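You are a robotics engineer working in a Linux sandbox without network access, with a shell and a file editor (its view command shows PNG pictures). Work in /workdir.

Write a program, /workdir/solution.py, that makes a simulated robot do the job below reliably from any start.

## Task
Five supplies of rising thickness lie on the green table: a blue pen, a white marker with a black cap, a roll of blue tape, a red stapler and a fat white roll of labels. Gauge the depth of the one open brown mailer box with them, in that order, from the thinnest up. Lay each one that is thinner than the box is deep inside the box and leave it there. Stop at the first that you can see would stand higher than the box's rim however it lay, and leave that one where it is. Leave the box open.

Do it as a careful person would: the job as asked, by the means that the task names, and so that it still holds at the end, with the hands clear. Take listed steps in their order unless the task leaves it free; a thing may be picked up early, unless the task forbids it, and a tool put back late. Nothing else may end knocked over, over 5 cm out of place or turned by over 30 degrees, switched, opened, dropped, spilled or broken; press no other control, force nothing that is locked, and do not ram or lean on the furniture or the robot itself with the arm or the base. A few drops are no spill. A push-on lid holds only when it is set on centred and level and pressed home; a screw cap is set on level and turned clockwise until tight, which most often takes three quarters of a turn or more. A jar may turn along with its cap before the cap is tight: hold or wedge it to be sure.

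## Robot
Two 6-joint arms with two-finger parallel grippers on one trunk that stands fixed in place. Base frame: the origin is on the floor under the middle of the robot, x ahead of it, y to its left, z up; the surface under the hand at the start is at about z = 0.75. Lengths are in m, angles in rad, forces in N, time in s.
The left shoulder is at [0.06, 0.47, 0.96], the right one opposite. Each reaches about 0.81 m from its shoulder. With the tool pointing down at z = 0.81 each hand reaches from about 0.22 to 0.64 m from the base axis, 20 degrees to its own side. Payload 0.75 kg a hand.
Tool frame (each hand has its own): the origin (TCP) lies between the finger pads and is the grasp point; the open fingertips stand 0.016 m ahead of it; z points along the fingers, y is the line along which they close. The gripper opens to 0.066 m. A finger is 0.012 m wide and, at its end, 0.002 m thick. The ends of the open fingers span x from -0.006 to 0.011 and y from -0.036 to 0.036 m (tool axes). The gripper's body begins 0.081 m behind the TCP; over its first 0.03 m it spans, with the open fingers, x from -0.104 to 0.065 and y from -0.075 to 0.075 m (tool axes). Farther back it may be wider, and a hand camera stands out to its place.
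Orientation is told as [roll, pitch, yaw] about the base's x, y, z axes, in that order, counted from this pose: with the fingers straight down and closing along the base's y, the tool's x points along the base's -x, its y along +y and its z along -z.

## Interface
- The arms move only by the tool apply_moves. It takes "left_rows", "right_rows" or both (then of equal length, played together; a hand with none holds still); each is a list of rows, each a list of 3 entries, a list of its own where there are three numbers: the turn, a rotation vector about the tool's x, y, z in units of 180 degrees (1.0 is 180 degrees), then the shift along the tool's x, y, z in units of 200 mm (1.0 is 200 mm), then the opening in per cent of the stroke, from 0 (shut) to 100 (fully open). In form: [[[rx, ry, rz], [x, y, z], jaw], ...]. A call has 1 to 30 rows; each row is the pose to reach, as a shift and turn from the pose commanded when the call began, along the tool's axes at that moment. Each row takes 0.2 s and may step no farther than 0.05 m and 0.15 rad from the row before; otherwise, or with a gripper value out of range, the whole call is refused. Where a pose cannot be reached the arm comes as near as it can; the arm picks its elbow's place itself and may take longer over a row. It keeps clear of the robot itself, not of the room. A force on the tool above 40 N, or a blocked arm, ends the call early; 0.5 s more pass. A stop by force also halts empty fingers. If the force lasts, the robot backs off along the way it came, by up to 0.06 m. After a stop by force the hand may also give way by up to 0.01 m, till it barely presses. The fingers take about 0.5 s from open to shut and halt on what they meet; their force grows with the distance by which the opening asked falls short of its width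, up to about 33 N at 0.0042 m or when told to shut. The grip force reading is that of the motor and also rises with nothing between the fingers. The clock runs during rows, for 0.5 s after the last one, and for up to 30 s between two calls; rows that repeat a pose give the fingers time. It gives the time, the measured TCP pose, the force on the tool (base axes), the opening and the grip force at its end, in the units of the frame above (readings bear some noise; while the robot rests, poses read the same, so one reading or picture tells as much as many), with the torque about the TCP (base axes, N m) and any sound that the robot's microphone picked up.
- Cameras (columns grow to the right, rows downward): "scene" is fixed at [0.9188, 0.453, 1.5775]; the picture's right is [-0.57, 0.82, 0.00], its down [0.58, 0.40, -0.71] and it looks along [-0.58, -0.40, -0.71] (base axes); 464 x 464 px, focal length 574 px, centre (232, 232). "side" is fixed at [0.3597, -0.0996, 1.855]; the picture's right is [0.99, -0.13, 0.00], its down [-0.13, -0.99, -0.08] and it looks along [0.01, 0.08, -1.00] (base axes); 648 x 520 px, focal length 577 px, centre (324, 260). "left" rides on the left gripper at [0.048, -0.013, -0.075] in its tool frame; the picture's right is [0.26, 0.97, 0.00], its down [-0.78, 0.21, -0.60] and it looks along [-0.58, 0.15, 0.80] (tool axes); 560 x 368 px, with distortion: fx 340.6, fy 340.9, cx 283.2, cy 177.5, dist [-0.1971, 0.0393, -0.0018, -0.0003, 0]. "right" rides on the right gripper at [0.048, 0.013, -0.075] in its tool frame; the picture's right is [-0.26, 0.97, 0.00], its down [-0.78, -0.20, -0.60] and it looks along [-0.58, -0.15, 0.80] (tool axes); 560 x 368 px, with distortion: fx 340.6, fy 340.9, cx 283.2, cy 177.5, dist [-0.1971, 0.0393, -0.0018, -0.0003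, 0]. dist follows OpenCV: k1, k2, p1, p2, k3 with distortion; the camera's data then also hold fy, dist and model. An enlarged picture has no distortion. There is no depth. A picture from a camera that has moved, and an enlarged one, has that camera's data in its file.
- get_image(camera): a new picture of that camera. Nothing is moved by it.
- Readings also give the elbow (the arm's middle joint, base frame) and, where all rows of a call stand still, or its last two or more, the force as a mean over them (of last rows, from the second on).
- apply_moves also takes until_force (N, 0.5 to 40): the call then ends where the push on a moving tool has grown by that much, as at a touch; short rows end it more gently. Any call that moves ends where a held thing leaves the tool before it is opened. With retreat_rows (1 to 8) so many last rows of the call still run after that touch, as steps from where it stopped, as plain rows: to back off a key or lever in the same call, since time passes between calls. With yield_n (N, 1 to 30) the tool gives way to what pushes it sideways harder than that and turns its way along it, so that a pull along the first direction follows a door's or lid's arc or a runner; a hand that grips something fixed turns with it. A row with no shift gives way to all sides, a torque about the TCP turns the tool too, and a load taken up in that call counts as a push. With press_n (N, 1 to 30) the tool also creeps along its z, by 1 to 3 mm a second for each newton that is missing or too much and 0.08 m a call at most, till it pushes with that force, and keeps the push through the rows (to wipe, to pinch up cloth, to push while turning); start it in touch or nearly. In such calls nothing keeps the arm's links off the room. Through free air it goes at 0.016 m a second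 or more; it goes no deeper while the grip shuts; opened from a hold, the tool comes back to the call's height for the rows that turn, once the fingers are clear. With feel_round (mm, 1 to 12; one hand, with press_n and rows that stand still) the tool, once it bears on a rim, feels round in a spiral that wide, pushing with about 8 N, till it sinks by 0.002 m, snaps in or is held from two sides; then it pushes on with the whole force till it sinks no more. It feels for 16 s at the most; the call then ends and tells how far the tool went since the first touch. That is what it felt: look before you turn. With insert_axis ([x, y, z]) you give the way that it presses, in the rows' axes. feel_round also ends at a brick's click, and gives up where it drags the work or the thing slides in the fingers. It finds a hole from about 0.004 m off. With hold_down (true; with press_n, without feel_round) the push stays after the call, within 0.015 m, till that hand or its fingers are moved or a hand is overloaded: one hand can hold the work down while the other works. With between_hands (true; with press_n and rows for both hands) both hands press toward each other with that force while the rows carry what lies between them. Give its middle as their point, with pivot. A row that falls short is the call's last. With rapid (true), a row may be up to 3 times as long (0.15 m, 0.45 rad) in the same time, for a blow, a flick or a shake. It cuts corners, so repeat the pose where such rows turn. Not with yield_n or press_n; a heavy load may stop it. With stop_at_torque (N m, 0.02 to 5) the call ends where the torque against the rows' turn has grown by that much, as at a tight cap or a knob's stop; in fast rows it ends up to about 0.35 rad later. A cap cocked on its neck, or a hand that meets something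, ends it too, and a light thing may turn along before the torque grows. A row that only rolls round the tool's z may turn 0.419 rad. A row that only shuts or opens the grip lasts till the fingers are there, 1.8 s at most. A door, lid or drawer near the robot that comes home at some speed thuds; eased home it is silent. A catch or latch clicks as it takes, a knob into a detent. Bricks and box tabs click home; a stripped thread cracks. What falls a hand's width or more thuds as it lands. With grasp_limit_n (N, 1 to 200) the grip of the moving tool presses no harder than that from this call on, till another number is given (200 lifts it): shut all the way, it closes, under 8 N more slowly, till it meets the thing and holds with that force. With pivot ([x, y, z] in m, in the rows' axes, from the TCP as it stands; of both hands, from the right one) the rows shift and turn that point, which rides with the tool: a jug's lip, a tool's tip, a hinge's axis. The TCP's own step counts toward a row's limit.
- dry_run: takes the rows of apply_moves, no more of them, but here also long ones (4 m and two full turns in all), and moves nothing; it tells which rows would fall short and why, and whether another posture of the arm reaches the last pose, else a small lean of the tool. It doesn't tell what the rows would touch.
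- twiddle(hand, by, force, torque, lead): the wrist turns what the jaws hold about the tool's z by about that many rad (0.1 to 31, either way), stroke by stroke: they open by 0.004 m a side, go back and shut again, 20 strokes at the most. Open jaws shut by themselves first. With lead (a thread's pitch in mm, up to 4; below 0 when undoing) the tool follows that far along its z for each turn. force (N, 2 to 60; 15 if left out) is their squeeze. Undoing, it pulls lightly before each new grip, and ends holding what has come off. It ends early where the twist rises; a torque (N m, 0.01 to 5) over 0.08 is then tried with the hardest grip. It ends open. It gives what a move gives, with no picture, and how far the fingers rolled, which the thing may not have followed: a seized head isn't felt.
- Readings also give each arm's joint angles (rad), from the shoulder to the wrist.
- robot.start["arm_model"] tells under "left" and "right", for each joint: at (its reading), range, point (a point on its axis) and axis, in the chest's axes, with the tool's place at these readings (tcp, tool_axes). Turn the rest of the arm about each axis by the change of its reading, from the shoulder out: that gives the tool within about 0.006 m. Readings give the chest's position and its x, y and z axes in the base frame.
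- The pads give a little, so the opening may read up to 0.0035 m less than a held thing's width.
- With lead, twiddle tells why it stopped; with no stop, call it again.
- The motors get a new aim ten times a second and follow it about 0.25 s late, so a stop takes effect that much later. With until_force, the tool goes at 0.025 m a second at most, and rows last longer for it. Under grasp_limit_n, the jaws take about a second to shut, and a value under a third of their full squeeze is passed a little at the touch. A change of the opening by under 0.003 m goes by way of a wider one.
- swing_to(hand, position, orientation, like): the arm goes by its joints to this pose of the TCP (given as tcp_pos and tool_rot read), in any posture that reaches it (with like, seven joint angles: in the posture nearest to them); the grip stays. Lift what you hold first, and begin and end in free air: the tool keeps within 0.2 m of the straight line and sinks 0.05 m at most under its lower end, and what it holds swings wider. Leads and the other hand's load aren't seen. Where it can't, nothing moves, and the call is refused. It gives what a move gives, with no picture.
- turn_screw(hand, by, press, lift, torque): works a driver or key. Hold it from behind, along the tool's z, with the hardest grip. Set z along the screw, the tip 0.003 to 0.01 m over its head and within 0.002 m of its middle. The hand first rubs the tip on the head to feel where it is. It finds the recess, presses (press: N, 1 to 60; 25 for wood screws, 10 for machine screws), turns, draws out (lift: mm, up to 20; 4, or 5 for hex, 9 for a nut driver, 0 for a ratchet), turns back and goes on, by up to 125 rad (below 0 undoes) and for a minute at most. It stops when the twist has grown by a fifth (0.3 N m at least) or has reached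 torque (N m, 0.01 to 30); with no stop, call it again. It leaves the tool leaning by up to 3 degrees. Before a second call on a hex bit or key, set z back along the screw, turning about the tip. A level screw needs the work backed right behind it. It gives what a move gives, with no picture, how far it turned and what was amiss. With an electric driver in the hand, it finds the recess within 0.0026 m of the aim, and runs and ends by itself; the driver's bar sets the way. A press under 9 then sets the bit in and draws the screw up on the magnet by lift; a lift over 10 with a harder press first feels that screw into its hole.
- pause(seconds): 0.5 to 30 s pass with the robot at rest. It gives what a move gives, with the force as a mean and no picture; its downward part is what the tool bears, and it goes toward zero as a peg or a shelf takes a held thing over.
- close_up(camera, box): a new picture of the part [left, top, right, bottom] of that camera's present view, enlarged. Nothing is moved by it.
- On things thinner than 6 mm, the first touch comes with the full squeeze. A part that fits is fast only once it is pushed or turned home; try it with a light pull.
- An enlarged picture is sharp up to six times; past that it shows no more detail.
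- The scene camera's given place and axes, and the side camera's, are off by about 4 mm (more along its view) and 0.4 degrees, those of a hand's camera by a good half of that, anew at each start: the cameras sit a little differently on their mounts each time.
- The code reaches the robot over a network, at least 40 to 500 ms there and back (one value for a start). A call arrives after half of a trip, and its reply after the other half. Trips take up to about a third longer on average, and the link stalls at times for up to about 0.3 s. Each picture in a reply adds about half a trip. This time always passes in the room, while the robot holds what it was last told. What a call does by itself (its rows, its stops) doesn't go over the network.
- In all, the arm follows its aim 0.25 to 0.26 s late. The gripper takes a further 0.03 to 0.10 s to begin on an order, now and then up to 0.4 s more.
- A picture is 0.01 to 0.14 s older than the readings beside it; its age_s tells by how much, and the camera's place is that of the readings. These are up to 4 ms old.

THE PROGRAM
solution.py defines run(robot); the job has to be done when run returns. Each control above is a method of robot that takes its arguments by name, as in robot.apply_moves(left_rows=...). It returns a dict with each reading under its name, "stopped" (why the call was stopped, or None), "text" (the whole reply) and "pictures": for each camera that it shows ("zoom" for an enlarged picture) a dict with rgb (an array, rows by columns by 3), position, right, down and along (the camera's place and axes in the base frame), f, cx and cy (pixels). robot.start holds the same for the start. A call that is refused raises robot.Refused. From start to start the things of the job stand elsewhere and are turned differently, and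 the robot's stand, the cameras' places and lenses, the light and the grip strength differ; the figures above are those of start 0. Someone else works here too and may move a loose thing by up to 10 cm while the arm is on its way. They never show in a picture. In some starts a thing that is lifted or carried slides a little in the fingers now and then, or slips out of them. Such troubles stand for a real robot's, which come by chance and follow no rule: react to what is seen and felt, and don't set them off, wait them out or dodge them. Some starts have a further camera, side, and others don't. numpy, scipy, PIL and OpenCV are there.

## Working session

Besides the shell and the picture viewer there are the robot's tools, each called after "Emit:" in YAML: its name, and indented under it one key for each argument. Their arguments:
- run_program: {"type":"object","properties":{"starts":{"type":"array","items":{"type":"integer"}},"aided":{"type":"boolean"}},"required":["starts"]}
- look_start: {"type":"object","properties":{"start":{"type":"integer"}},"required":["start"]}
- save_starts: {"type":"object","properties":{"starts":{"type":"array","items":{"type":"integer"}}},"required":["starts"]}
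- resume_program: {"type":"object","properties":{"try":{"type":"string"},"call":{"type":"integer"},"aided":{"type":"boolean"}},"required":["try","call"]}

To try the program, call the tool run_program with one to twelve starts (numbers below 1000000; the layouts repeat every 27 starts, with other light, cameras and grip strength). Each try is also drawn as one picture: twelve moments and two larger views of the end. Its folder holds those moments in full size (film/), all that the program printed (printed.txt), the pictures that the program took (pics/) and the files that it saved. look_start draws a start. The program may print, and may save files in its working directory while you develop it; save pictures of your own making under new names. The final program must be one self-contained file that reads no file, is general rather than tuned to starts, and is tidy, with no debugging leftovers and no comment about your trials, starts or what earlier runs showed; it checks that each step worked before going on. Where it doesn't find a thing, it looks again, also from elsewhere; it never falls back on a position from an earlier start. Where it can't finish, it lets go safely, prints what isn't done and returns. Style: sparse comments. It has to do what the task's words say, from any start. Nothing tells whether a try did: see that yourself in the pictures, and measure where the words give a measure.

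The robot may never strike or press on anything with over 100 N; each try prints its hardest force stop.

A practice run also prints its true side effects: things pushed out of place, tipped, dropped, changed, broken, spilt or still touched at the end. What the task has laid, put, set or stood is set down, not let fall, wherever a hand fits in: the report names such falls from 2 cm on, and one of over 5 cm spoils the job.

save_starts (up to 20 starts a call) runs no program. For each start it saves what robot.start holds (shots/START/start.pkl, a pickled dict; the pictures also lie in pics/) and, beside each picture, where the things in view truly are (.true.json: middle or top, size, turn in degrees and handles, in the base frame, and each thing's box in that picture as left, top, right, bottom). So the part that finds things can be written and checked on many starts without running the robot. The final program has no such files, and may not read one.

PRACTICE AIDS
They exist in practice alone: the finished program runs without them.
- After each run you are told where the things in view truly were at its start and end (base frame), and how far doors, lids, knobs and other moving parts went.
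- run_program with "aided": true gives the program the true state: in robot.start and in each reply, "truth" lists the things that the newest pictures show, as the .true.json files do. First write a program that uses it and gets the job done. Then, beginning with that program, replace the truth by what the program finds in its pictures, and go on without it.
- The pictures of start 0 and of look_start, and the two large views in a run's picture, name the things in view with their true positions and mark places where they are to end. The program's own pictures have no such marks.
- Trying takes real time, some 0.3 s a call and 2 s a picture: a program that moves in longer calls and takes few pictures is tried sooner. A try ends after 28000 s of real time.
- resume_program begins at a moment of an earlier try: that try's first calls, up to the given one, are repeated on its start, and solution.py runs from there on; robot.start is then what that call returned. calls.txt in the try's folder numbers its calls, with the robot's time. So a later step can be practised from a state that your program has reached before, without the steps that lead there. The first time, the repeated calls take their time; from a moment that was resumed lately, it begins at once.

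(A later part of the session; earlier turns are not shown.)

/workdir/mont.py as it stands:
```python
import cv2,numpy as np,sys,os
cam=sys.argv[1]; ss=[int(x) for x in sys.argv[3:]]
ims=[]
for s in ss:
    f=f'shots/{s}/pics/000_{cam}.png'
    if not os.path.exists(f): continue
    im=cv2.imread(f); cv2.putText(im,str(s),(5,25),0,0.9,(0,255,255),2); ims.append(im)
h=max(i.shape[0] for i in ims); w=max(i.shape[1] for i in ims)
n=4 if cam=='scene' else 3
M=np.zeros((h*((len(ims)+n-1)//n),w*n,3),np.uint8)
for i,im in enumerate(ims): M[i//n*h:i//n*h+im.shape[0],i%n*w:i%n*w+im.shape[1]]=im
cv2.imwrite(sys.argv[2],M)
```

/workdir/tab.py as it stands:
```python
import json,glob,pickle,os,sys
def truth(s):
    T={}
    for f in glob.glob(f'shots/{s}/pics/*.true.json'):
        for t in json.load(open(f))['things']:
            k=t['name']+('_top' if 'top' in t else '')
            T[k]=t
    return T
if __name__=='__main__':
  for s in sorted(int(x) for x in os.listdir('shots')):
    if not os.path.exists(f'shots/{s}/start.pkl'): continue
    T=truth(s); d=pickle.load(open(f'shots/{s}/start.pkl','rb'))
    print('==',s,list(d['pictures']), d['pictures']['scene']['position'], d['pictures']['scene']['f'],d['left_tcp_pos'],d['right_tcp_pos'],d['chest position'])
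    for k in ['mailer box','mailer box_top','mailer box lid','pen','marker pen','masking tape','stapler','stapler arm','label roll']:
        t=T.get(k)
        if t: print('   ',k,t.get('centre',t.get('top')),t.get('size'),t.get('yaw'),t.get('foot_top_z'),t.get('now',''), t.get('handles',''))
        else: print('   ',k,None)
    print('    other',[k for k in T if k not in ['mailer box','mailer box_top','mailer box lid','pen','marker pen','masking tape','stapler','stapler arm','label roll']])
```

View /workdir/v/m1.png

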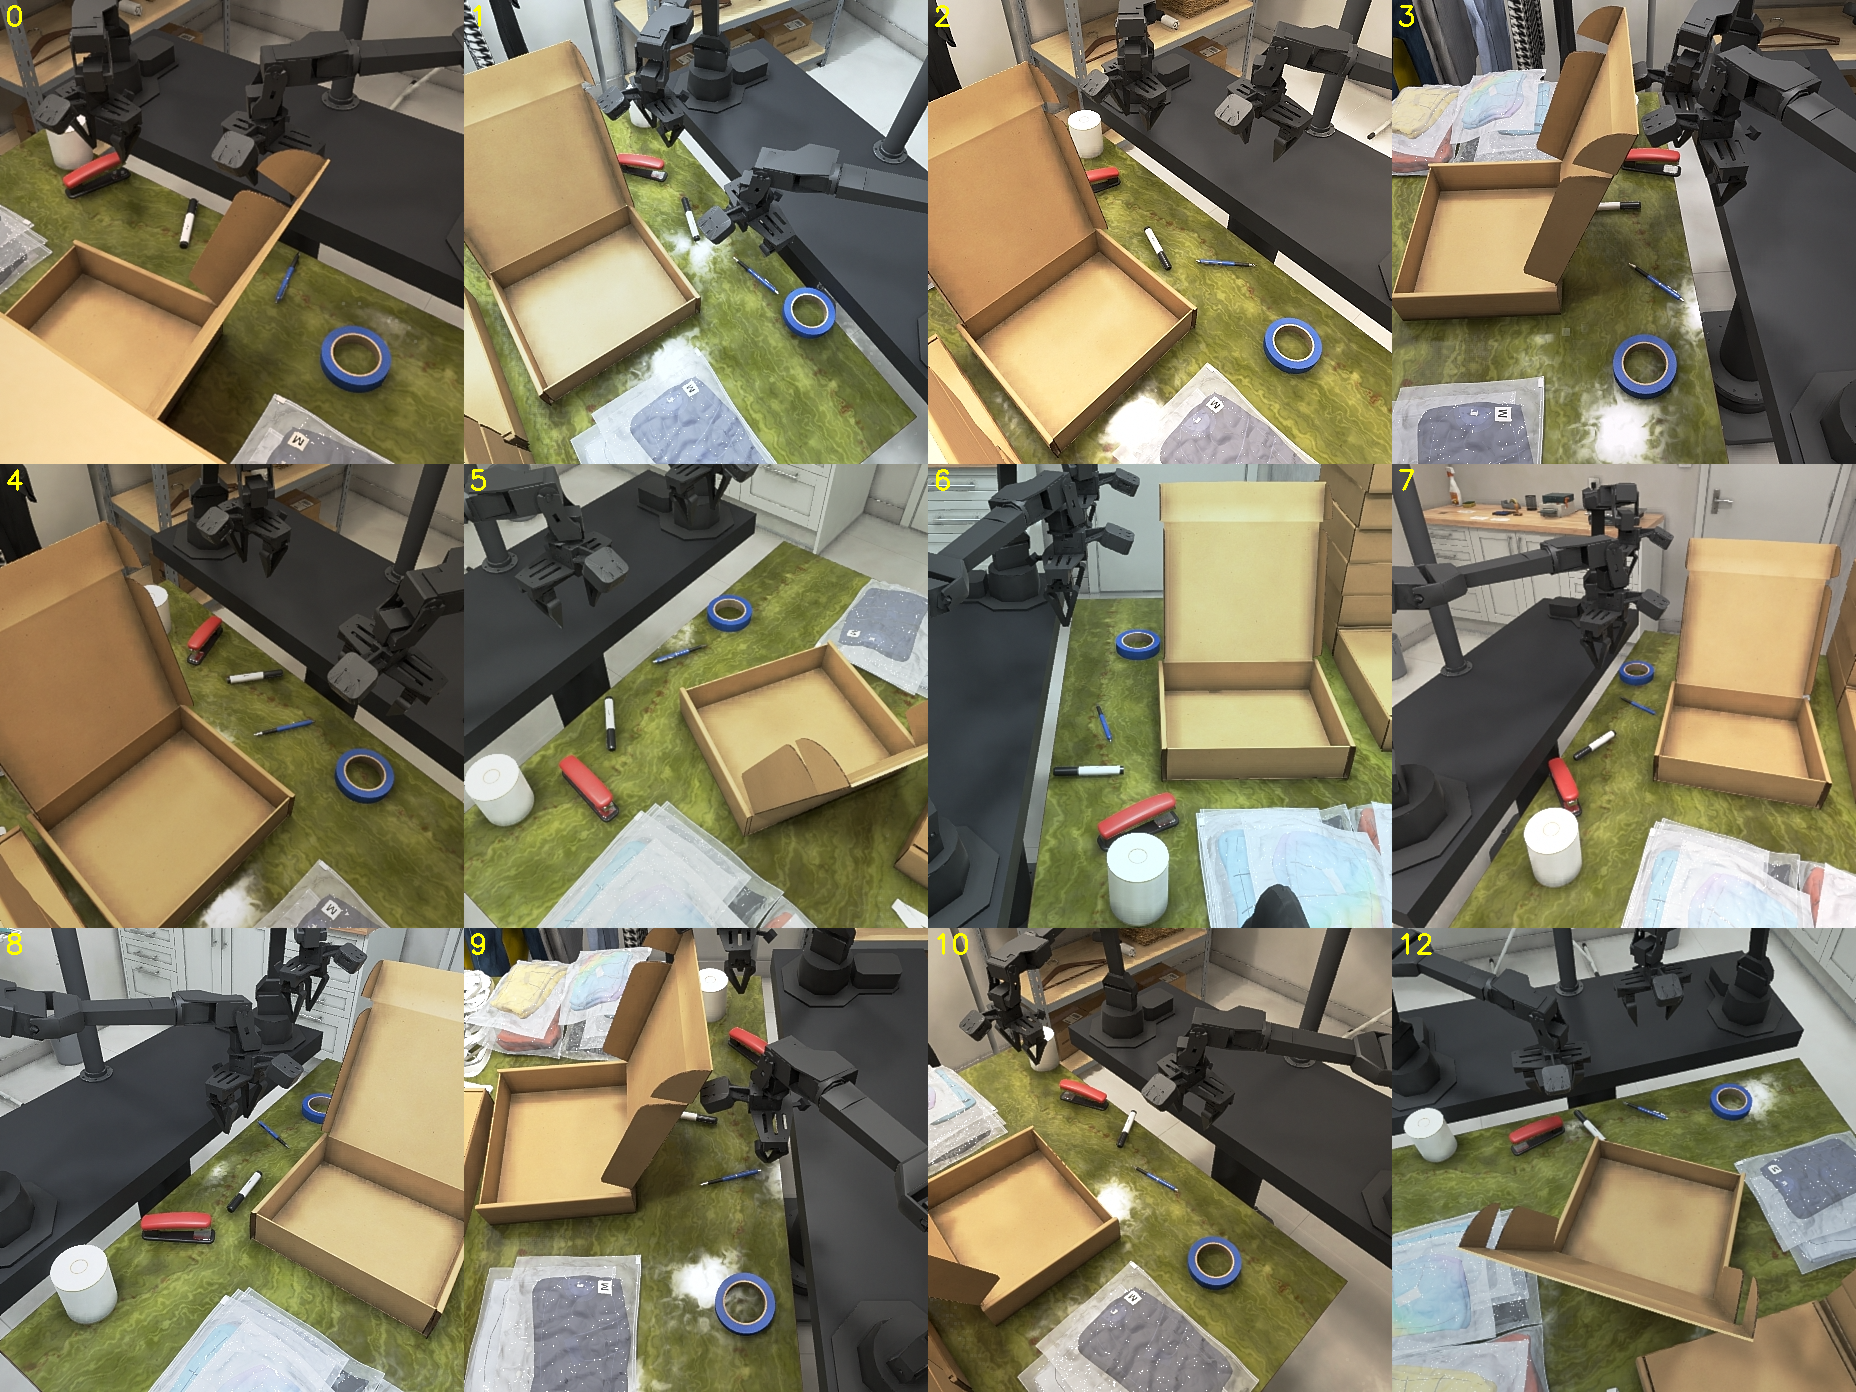

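View /workdir/v/m2.png

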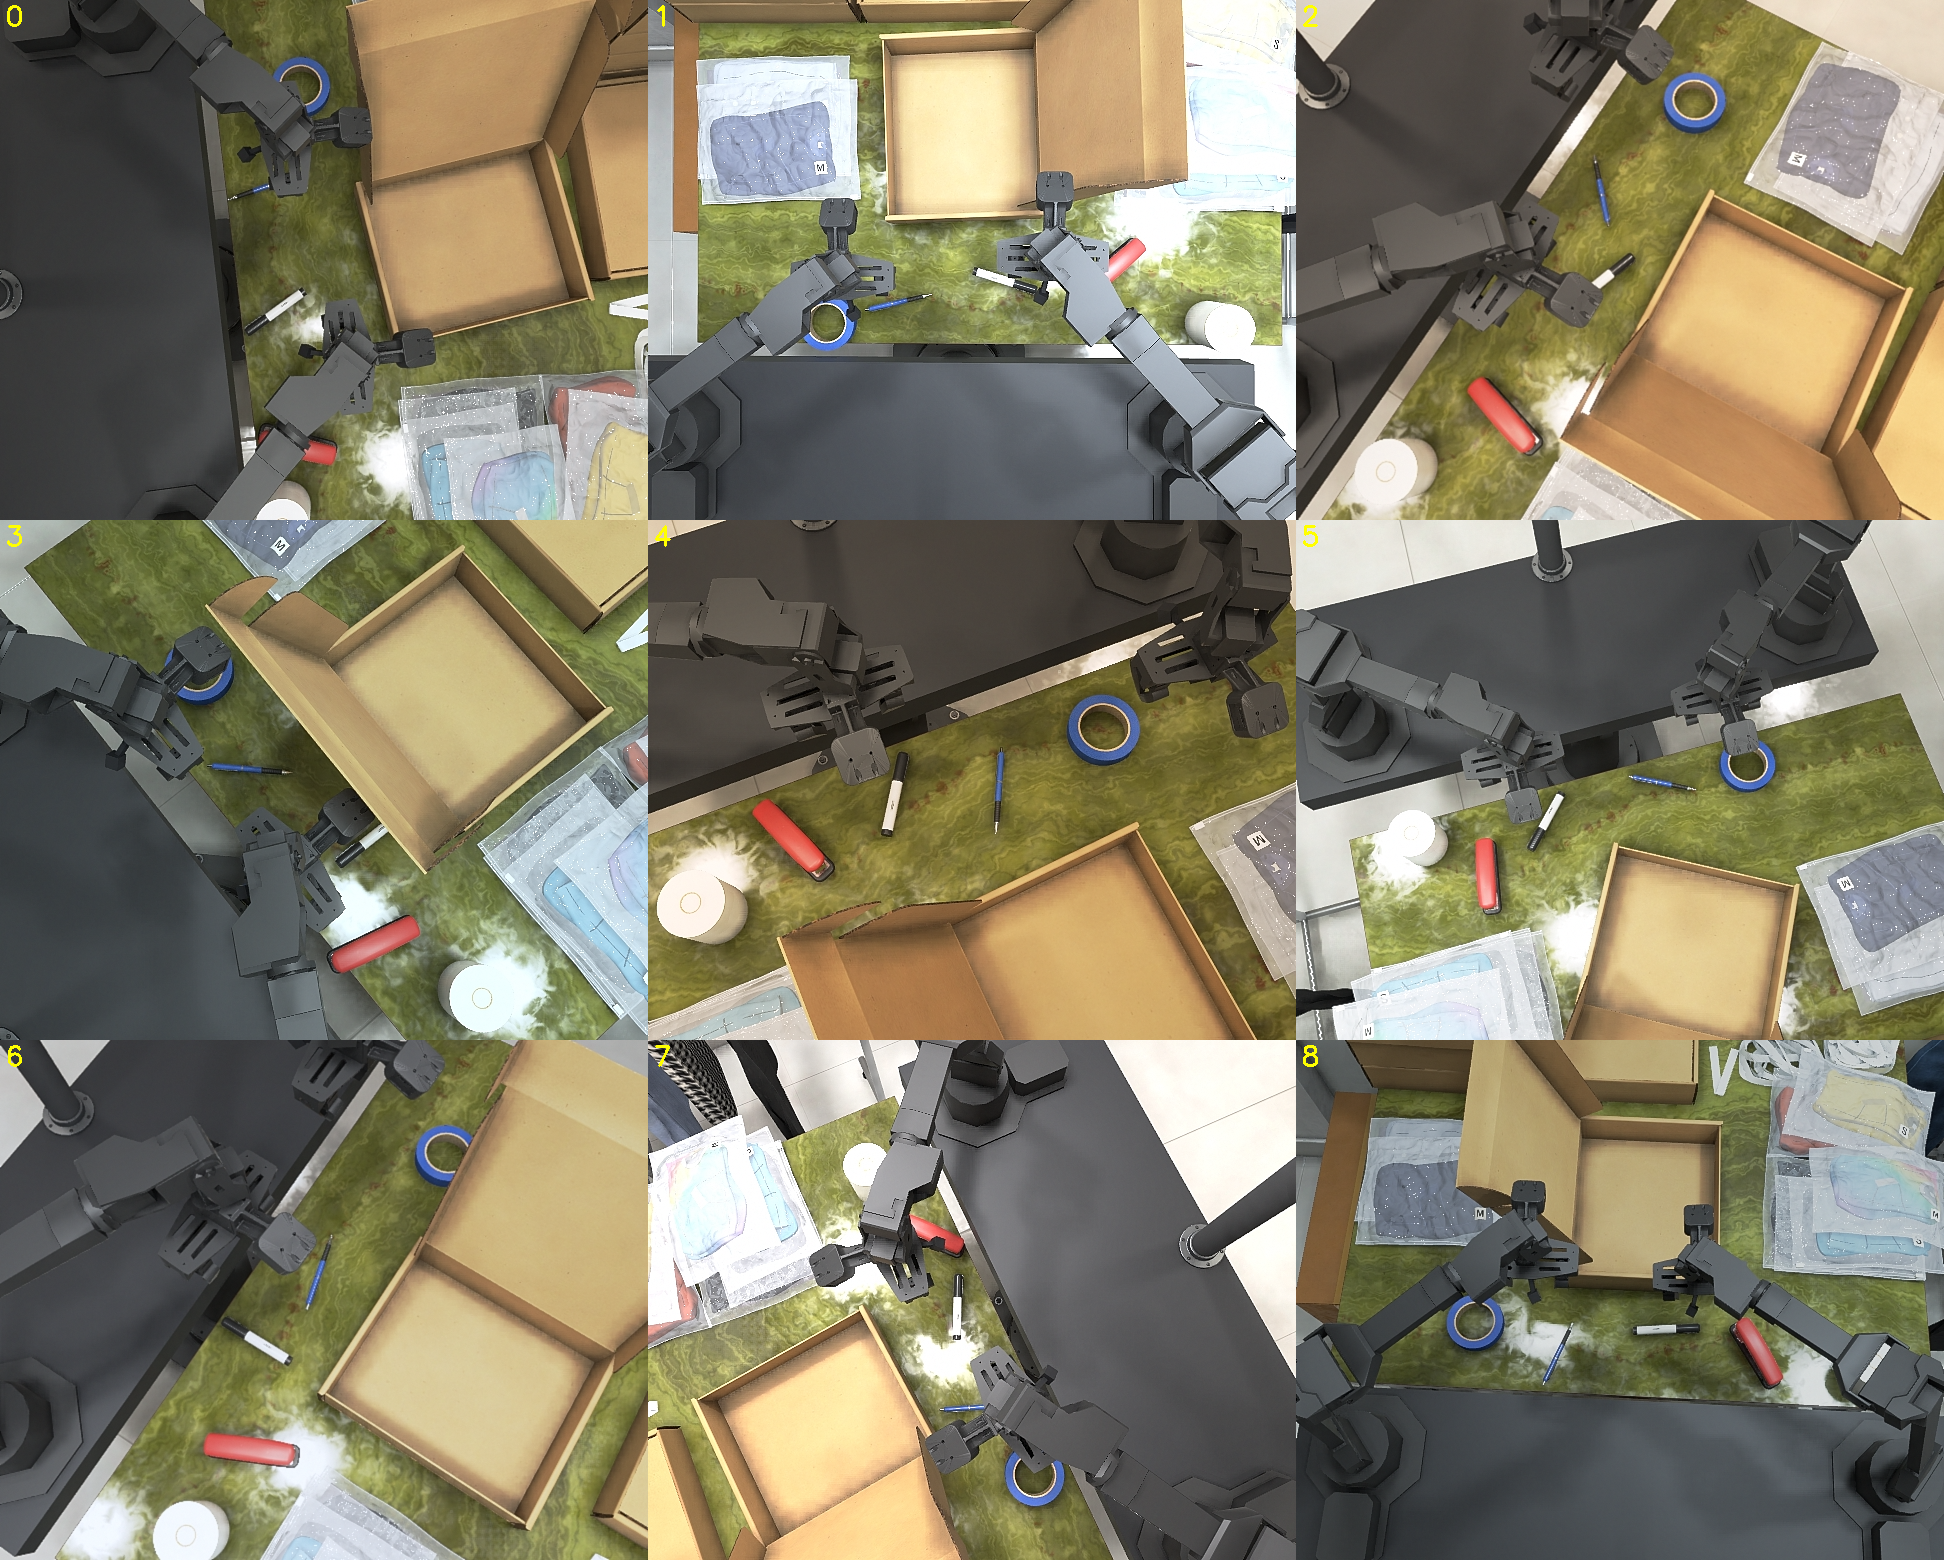

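```bash
cd /workdir; cat > tab2.py <<'E'
from tab import *
for s in sorted(int(x) for x in os.listdir('shots')):
    if not os.path.exists(f'shots/{s}/start.pkl'): continue
    T=truth(s); d=pickle.load(open(f'shots/{s}/start.pkl','rb'))
    b=T['mailer box_top']
    def f(k):
        t=T.get(k)
        return f"({t['centre'][0]:.2f},{t['centre'][1]:.2f},{t['yaw']:.0f})" if t else None
    print(s,'side' in d['pictures'],'box',b['top'],b['size'],b['yaw'],T.get('mailer box',{}).get('size'),*[f(k) for k in ['pen','marker pen','masking tape','stapler','label roll']], set(tuple(T[k]['size']) for k in ['label roll'] if k in T))
E
python3 tab2.py
```

```text
0 True box [0.64, -0.015, 0.753] [0.324, 0.281] 6.0 [0.36, 0.303, 0.084] (0.27,0.15,-168) (0.27,-0.09,-151) (0.37,0.33,164) (0.28,-0.34,-23) (0.24,-0.45,-90) {(0.09, 0.09, 0.106)}
1 True box [0.633, -0.056, 0.753] [0.324, 0.281] -178.0 [0.36, 0.303, 0.084] (0.28,0.08,-77) (0.33,-0.14,-107) (0.24,0.22,3) (0.36,-0.36,-50) (0.24,-0.55,-90) {(0.09, 0.09, 0.106)}
2 True box [0.647, 0.04, 0.753] [0.324, 0.281] -177.0 None (0.29,0.11,132) (0.38,-0.03,71) (0.34,0.35,124) (0.36,-0.30,165) (0.27,-0.45,-90) {(0.09, 0.09, 0.106)}
3 True box [0.67, -0.006, 0.753] [0.324, 0.281] 89.0 [0.36, 0.303, 0.084] (0.33,0.12,-45) (0.41,-0.10,179) (0.37,0.30,114) (0.30,-0.22,-15) (0.37,-0.37,-90) {(0.09, 0.09, 0.106)}
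4 True box [0.662, 0.122, 0.753] [0.324, 0.281] -176.0 [0.36, 0.303, 0.084] (0.33,0.11,-26) (0.28,-0.04,149) (0.31,0.30,111) (0.30,-0.21,-156) (0.36,-0.35,-90) {(0.09, 0.09, 0.106)}
5 True box [0.637, 0.051, 0.753] [0.324, 0.281] -119.0 None (0.31,0.10,63) (0.32,-0.15,-42) (0.32,0.28,-126) (0.40,-0.29,172) (0.30,-0.40,-90) {(0.09, 0.09, 0.106)}
6 True box [0.6, -0.036, 0.753] [0.324, 0.281] -1.0 None (0.30,0.01,104) (0.28,-0.15,-180) (0.38,0.31,-148) (0.37,-0.31,-156) (0.37,-0.45,-90) {(0.09, 0.09, 0.106)}
7 True box [0.602, -0.001, 0.753] [0.324, 0.281] 5.0 [0.36, 0.303, 0.084] (0.32,0.10,159) (0.27,-0.10,-116) (0.27,0.26,17) (0.26,-0.26,132) (0.32,-0.42,-90) {(0.09, 0.09, 0.106)}
8 True box [0.599, -0.016, 0.753] [0.324, 0.281] 0.0 [0.36, 0.303, 0.084] (0.28,0.15,-21) (0.34,-0.07,-84) (0.33,0.32,39) (0.30,-0.24,-148) (0.27,-0.45,-90) {(0.09, 0.09, 0.106)}
9 True box [0.685, -0.004, 0.753] [0.324, 0.281] 95.0 None (0.31,0.08,15) (0.41,-0.09,168) (0.30,0.35,-91) (0.25,-0.29,-47) (0.35,-0.45,-90) {(0.09, 0.09, 0.106)}
10 True box [0.665, -0.145, 0.753] [0.324, 0.281] -94.0 [0.36, 0.303, 0.084] (0.35,-0.03,-79) (0.29,-0.20,32) (0.43,0.23,108) (0.31,-0.37,115) (0.28,-0.60,-90) {(0.09, 0.09, 0.106)}
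12 True box [0.597, 0.003, 0.753] [0.324, 0.281] -124.0 [0.36, 0.303, 0.084] (0.27,0.10,-133) (0.28,-0.06,-158) (0.31,0.33,-163) (0.28,-0.20,107) (0.23,-0.45,-90) {(0.09, 0.09, 0.106)}
13 True box [0.55, -0.018, 0.753] [0.324, 0.281] -84.0 [0.36, 0.303, 0.084] (0.34,0.00,-96) (0.24,-0.05,-117) (0.37,0.36,-55) (0.26,-0.28,161) (0.27,-0.45,-90) {(0.09, 0.09, 0.106)}
14 True box [0.623, 0.059, 0.753] [0.324, 0.281] 163.0 [0.36, 0.303, 0.084] (0.33,0.08,130) (0.28,-0.07,-31) (0.29,0.37,21) (0.37,-0.29,167) (0.32,-0.40,-90) {(0.09, 0.09, 0.106)}
15 True box [0.54, -0.078, 0.753] [0.324, 0.281] -90.0 [0.36, 0.303, 0.084] (0.31,0.04,130) (0.30,-0.15,179) (0.45,0.34,74) (0.42,-0.34,147) (0.33,-0.50,-90) {(0.09, 0.09, 0.106)}
16 True box [0.563, 0.021, 0.753] [0.324, 0.281] 176.0 [0.36, 0.303, 0.084] (0.29,0.25,20) (0.28,-0.04,20) (0.36,0.37,-80) (0.37,-0.25,-95) (0.27,-0.35,-90) {(0.09, 0.09, 0.106)}
17 True box [0.648, 0.047, 0.753] [0.324, 0.281] 89.0 None (0.38,0.11,-101) (0.23,-0.13,-115) (0.34,0.32,-142) (0.34,-0.26,124) None set()
18 True box [0.714, -0.131, 0.753] [0.324, 0.281] 5.0 None (0.33,0.01,-73) (0.34,-0.22,130) (0.37,0.29,74) (0.41,-0.34,160) (0.35,-0.55,-90) {(0.09, 0.09, 0.106)}
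19 True box [0.629, -0.006, 0.753] [0.324, 0.281] 2.0 [0.36, 0.303, 0.084] (0.39,0.13,-61) (0.30,-0.12,22) (0.33,0.33,-111) (0.29,-0.24,45) (0.27,-0.45,-90) {(0.09, 0.09, 0.106)}
20 True box [0.65, 0.023, 0.753] [0.324, 0.281] 100.0 [0.36, 0.303, 0.084] (0.31,0.16,-68) (0.24,-0.11,-71) (0.37,0.46,-24) (0.37,-0.23,137) (0.32,-0.36,-90) {(0.09, 0.09, 0.106)}
21 True box [0.587, 0.08, 0.753] [0.324, 0.281] -169.0 [0.36, 0.303, 0.084] (0.27,0.22,157) (0.28,0.05,20) (0.33,0.37,131) (0.27,-0.10,72) (0.32,-0.35,-90) {(0.09, 0.09, 0.106)}
22 True box [0.641, -0.011, 0.753] [0.324, 0.281] -172.0 [0.36, 0.303, 0.084] (0.33,0.01,36) (0.30,-0.11,157) (0.27,0.37,17) (0.26,-0.25,-140) (0.25,-0.45,-90) {(0.09, 0.09, 0.106)}
23 True box [0.62, -0.026, 0.753] [0.324, 0.281] 172.0 [0.36, 0.303, 0.084] (0.36,-0.03,118) (0.27,-0.02,85) (0.35,0.34,49) (0.39,-0.27,-178) (0.33,-0.50,-90) {(0.09, 0.09, 0.106)}
24 True box [0.569, 0.123, 0.753] [0.324, 0.281] 168.0 [0.36, 0.303, 0.084] (0.27,0.29,122) (0.27,0.10,8) (0.34,0.48,-83) (0.24,-0.09,-61) (0.24,-0.35,-90) {(0.09, 0.09, 0.106)}
25 True box [0.633, -0.034, 0.753] [0.324, 0.281] 101.0 [0.36, 0.303, 0.084] (0.35,0.04,-11) (0.23,-0.06,-79) (0.40,0.30,122) (0.33,-0.36,31) None set()
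26 True box [0.55, 0.107, 0.753] [0.324, 0.281] 87.0 [0.36, 0.303, 0.084] (0.26,0.27,157) (0.30,0.06,-18) (0.28,0.49,116) (0.30,-0.16,-15) (0.25,-0.35,-90) {(0.09, 0.09, 0.106)}
27 True box [0.64, -0.015, 0.753] [0.324, 0.281] 6.0 [0.36, 0.303, 0.084] (0.27,0.15,-168) (0.27,-0.09,-151) (0.37,0.33,164) (0.28,-0.34,-23) (0.24,-0.45,-90) {(0.09, 0.09, 0.106)}
28 True box [0.633, -0.056, 0.753] [0.324, 0.281] -178.0 [0.36, 0.303, 0.084] (0.28,0.08,-77) (0.33,-0.14,-107) (0.24,0.22,3) (0.36,-0.36,-50) None set()
29 True box [0.647, 0.04, 0.753] [0.324, 0.281] -177.0 [0.36, 0.303, 0.084] (0.29,0.11,132) (0.38,-0.03,71) (0.34,0.35,124) (0.36,-0.30,165) (0.27,-0.45,-90) {(0.09, 0.09, 0.106)}
30 True box [0.67, -0.006, 0.753] [0.324, 0.281] 89.0 None (0.33,0.12,-45) (0.41,-0.10,179) (0.37,0.30,114) (0.30,-0.22,-15) (0.37,-0.37,-90) {(0.09, 0.09, 0.106)}
31 True box [0.662, 0.122, 0.753] [0.324, 0.281] -176.0 None (0.33,0.11,-26) (0.28,-0.04,149) (0.31,0.30,111) (0.30,-0.21,-156) (0.36,-0.35,-90) {(0.09, 0.09, 0.106)}
32 True box [0.637, 0.051, 0.753] [0.324, 0.281] -119.0 [0.36, 0.303, 0.084] (0.31,0.10,63) (0.32,-0.15,-42) (0.32,0.28,-126) (0.40,-0.29,172) (0.30,-0.40,-90) {(0.09, 0.09, 0.106)}
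33 True box [0.6, -0.036, 0.753] [0.324, 0.281] -1.0 [0.36, 0.303, 0.084] (0.30,0.01,104) (0.28,-0.15,-180) (0.38,0.31,-148) (0.37,-0.31,-156) (0.37,-0.45,-90) {(0.09, 0.09, 0.106)}
35 True box [0.599, -0.016, 0.753] [0.324, 0.281] 0.0 [0.36, 0.303, 0.084] (0.28,0.15,-21) (0.34,-0.07,-84) (0.33,0.32,39) (0.30,-0.24,-148) (0.27,-0.45,-90) {(0.09, 0.09, 0.106)}
36 True box [0.684, -0.009, 0.753] [0.324, 0.281] 97.0 None (0.31,0.08,15) (0.41,-0.09,168) (0.30,0.35,-91) (0.25,-0.29,-47) (0.35,-0.45,-90) {(0.09, 0.09, 0.106)}
37 True box [0.665, -0.145, 0.753] [0.324, 0.281] -94.0 None (0.35,-0.03,-79) (0.29,-0.20,32) (0.43,0.23,108) (0.31,-0.37,115) None set()
39 True box [0.597, 0.003, 0.753] [0.324, 0.281] -124.0 [0.36, 0.303, 0.084] (0.27,0.10,-133) (0.28,-0.06,-158) (0.31,0.33,-163) (0.28,-0.20,107) (0.23,-0.45,-90) {(0.09, 0.09, 0.106)}
```

```bash
cd /workdir; python3 mont.py scene v/m1.png 13 14 15 16 17 18 19 20 21 22 23 24 25 26 30 36; python3 mont.py side v/m2.png 9 17 20 25 26 14 24 13 18
```

```text
(no output)
```

View /workdir/v/m1.png

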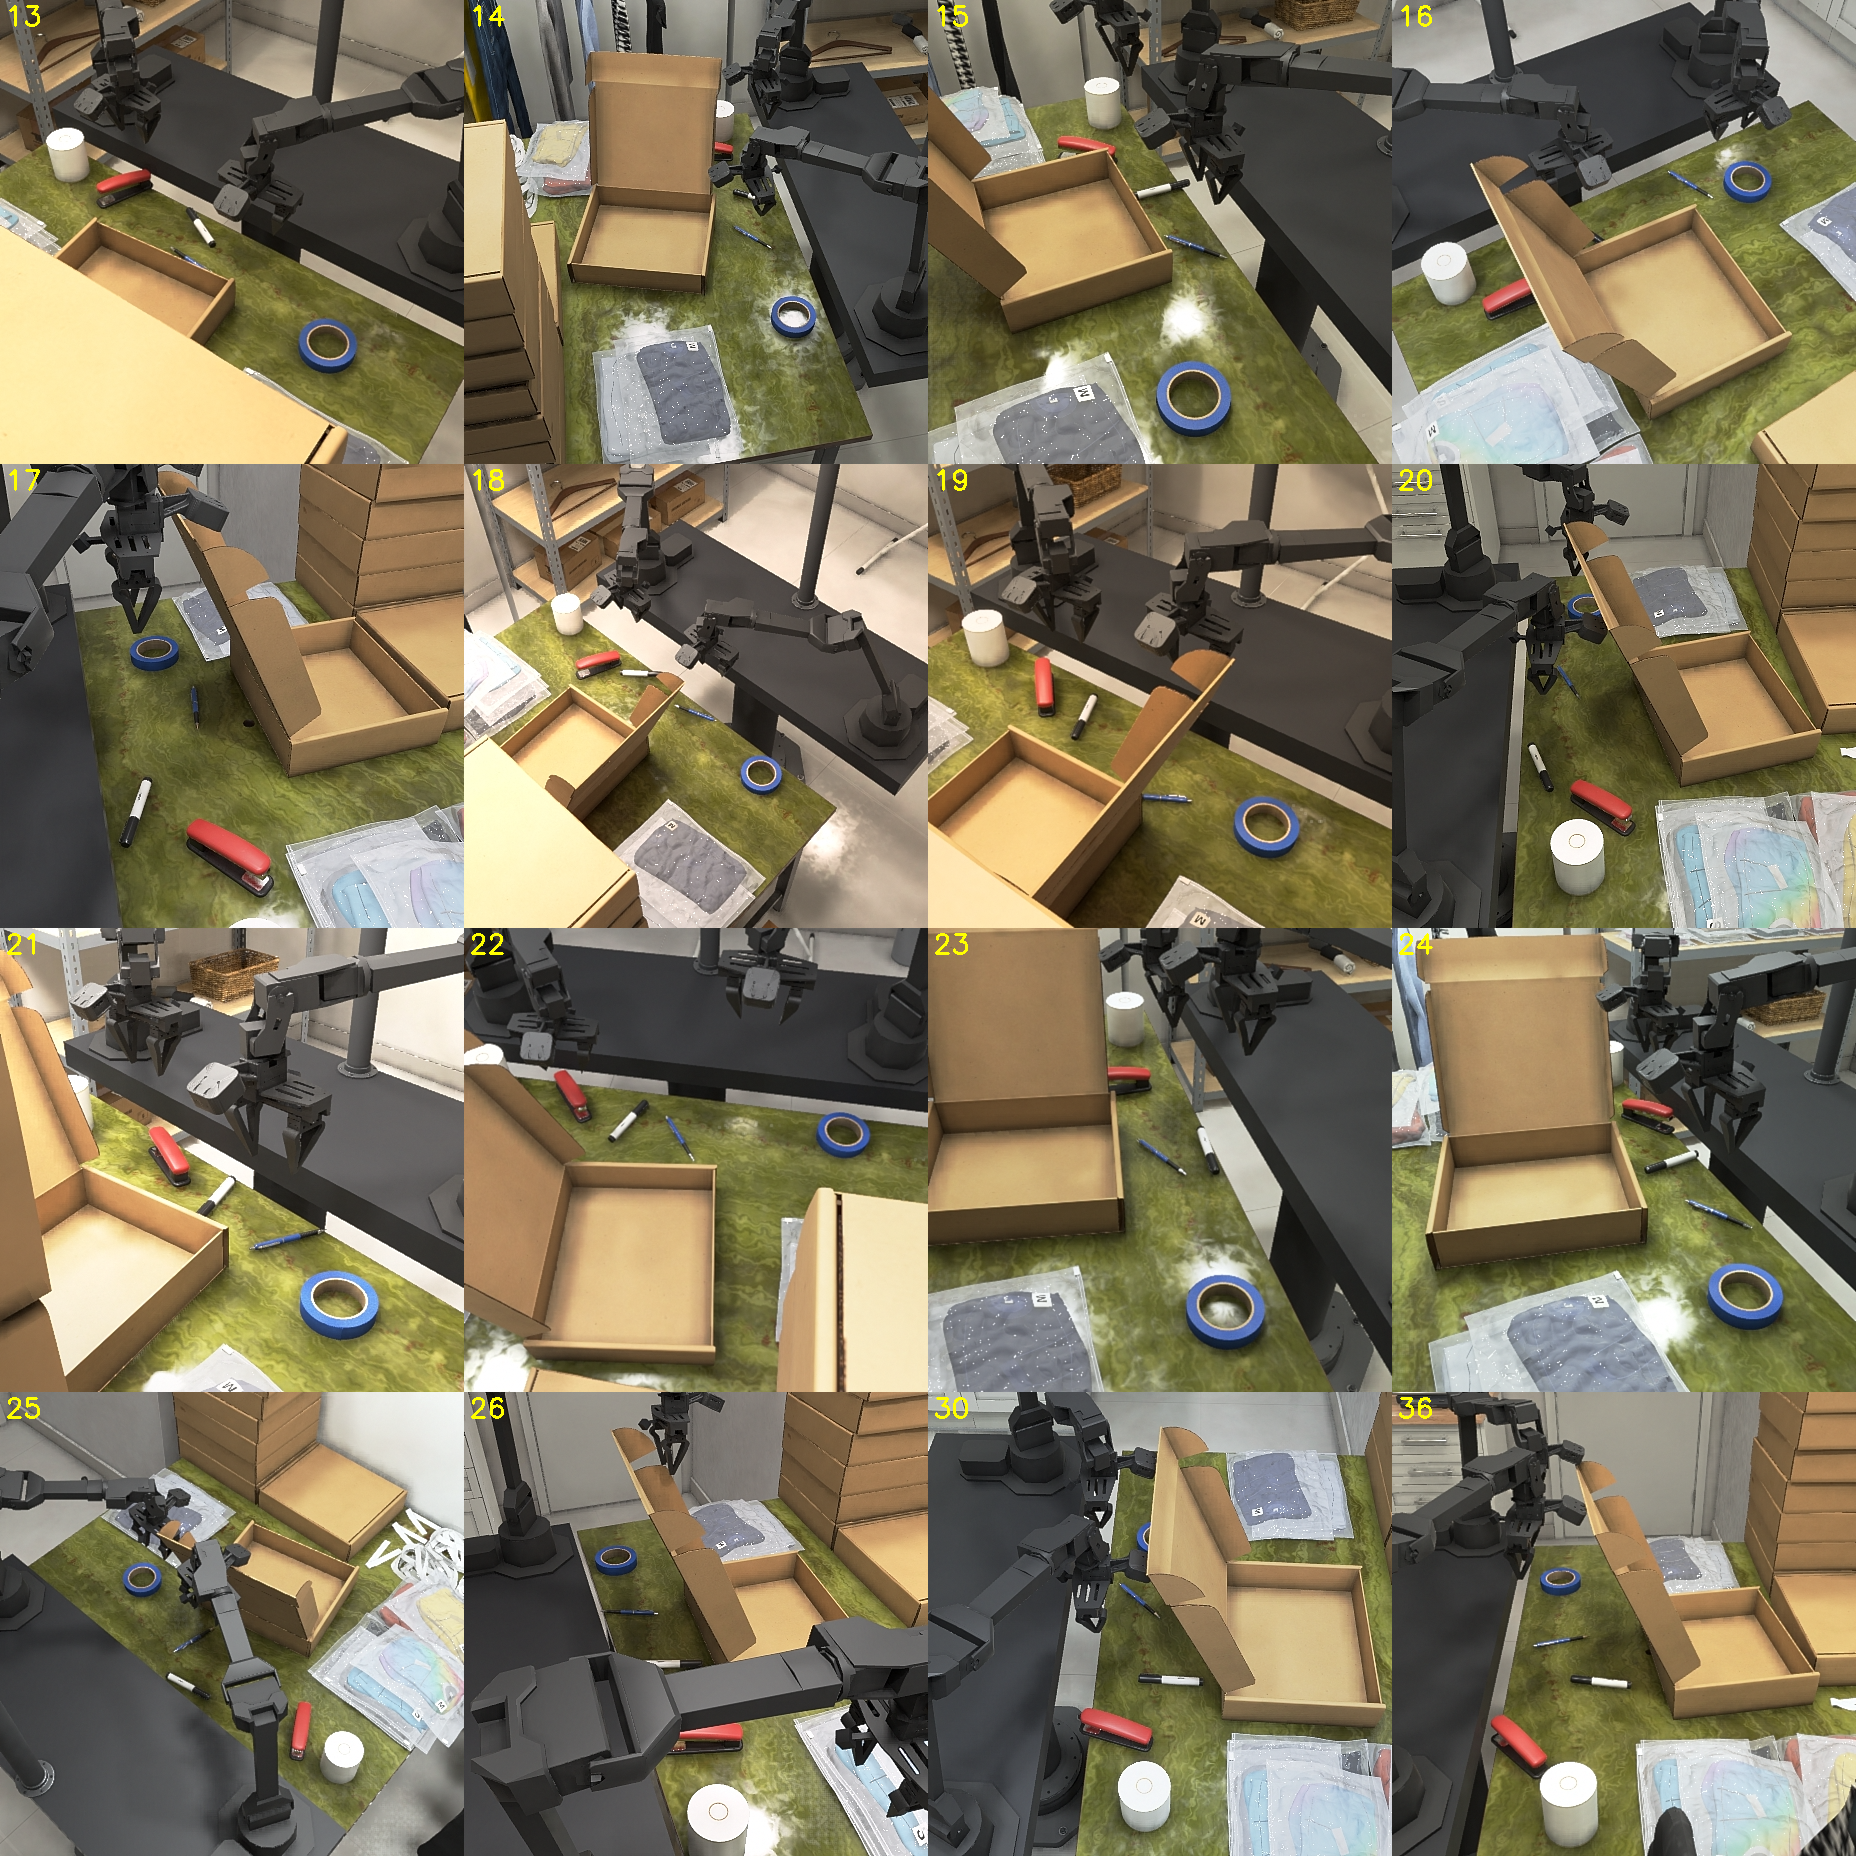

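View /workdir/v/m2.png

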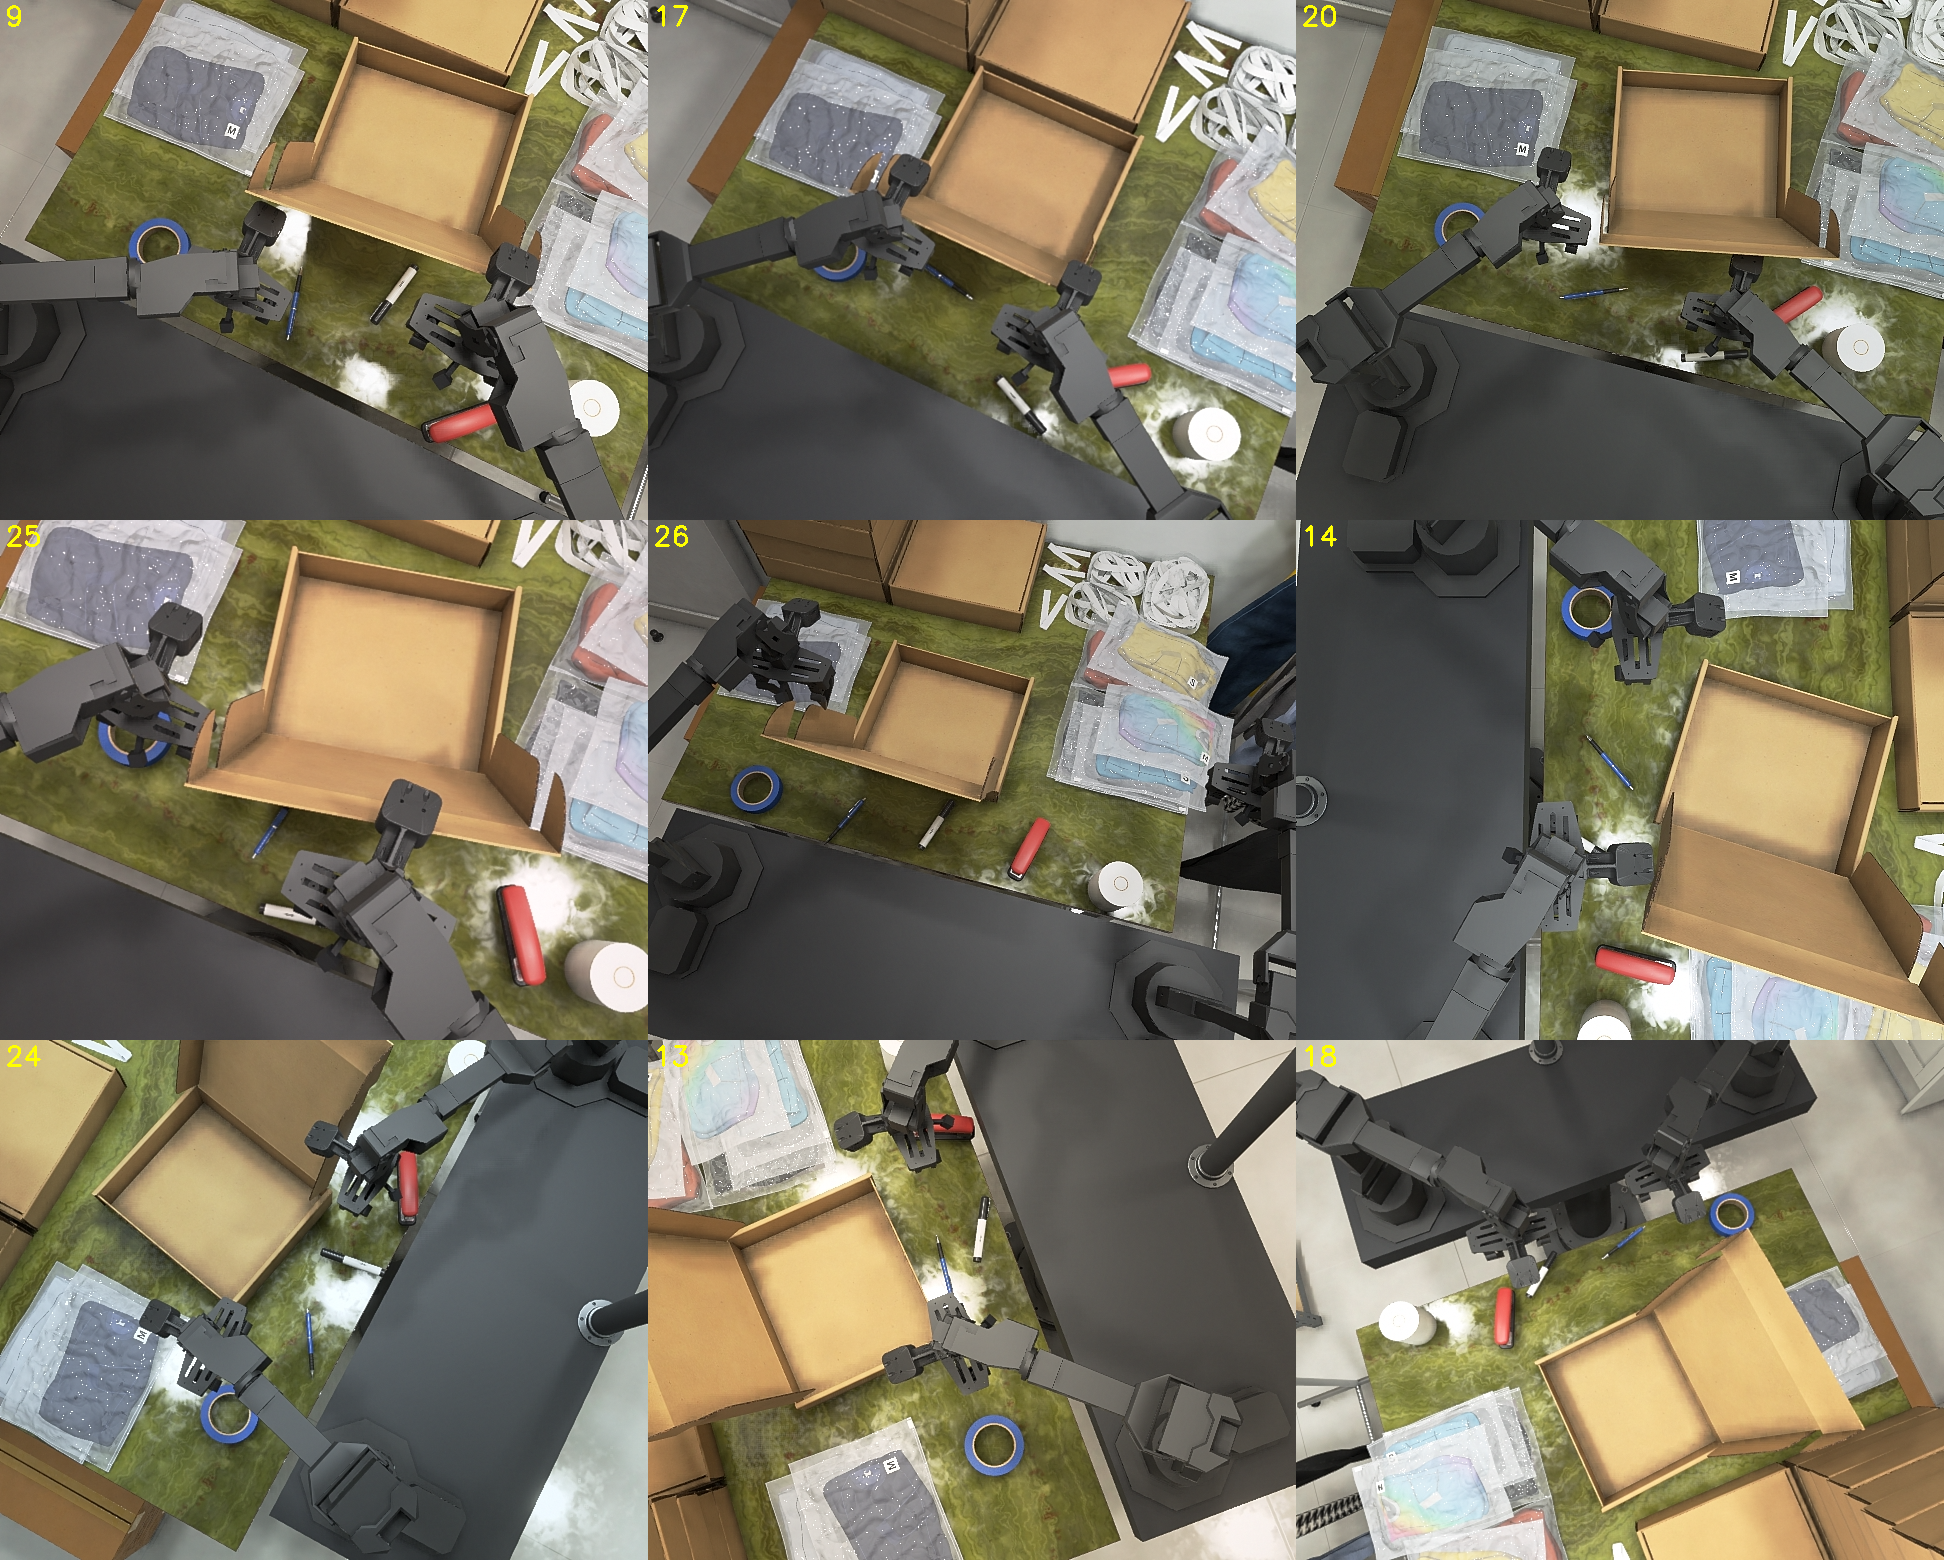

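```bash
cd /workdir; cat > solution.py <<'E'
import numpy as np, time, os, pickle
def run(robot):
    print(os.getcwd(), os.listdir('.'), os.cpu_count())
    print([a for a in dir(robot) if not a.startswith('_')])
    print(robot.start.keys())
    t=time.time()
    def show(r,tag):
        nonlocal t
        print('---',tag,'real %.1f'%(time.time()-t), list(r['pictures']) if r.get('pictures') else None, r['stopped']); print(r['text']); t=time.time()
    rows=[[[0,0,0],[0,0,0],100]]*2
    show(robot.apply_moves(left_rows=rows),'still')
    rows=[[[0,0,0],[0.05*i,0,-0.05*i],100] for i in range(1,6)]
    show(robot.apply_moves(left_rows=rows,right_rows=rows),'back up')
    show(robot.pause(seconds=1),'pause')
    r=robot.dry_run(left_rows=[[[0,0,0],[-2,0,0],100]]); print(r)
    show(robot.swing_to(hand='right',position=[0.35,-0.35,0.95],orientation=[0,0,0]),'swing')
    show(robot.swing_to(hand='left',position=[0.3,0.35,0.95],orientation=[0.3,0.2,0.5]),'swing')
    show(robot.get_image(camera='side'),'side')
    show(robot.get_image(camera='scene'),'scene')
    show(robot.get_image(camera='left'),'left')
    r=robot.close_up(camera='scene',box=[100,0,300,200]); show(r,'zoom')
    print({k:(v.shape if k=='rgb' else v) for k,v in r['pictures']['zoom'].items()})
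    r=robot.close_up(camera='left',box=[0,0,560,368]); show(r,'zoom')
    print({k:(v.shape if k=='rgb' else v) for k,v in r['pictures']['zoom'].items()})
    r=robot.close_up(camera='side',box=[0,0,648,520]); show(r,'zoom')
    print({k:(v.shape if k=='rgb' else v) for k,v in r['pictures']['zoom'].items()})
    print(r.keys())
    open('x.txt','w').write('hi')
    a=np.random.rand(1000,1000); t=time.time(); 
    for i in range(10): np.sin(a)
    print('sin',time.time()-t)
E
python3 -c "
import numpy as np,time
a=np.random.rand(1000,1000); t=time.time()
for i in range(10): np.sin(a)
print(time.time()-t)"
```

```text
0.11480307579040527
```

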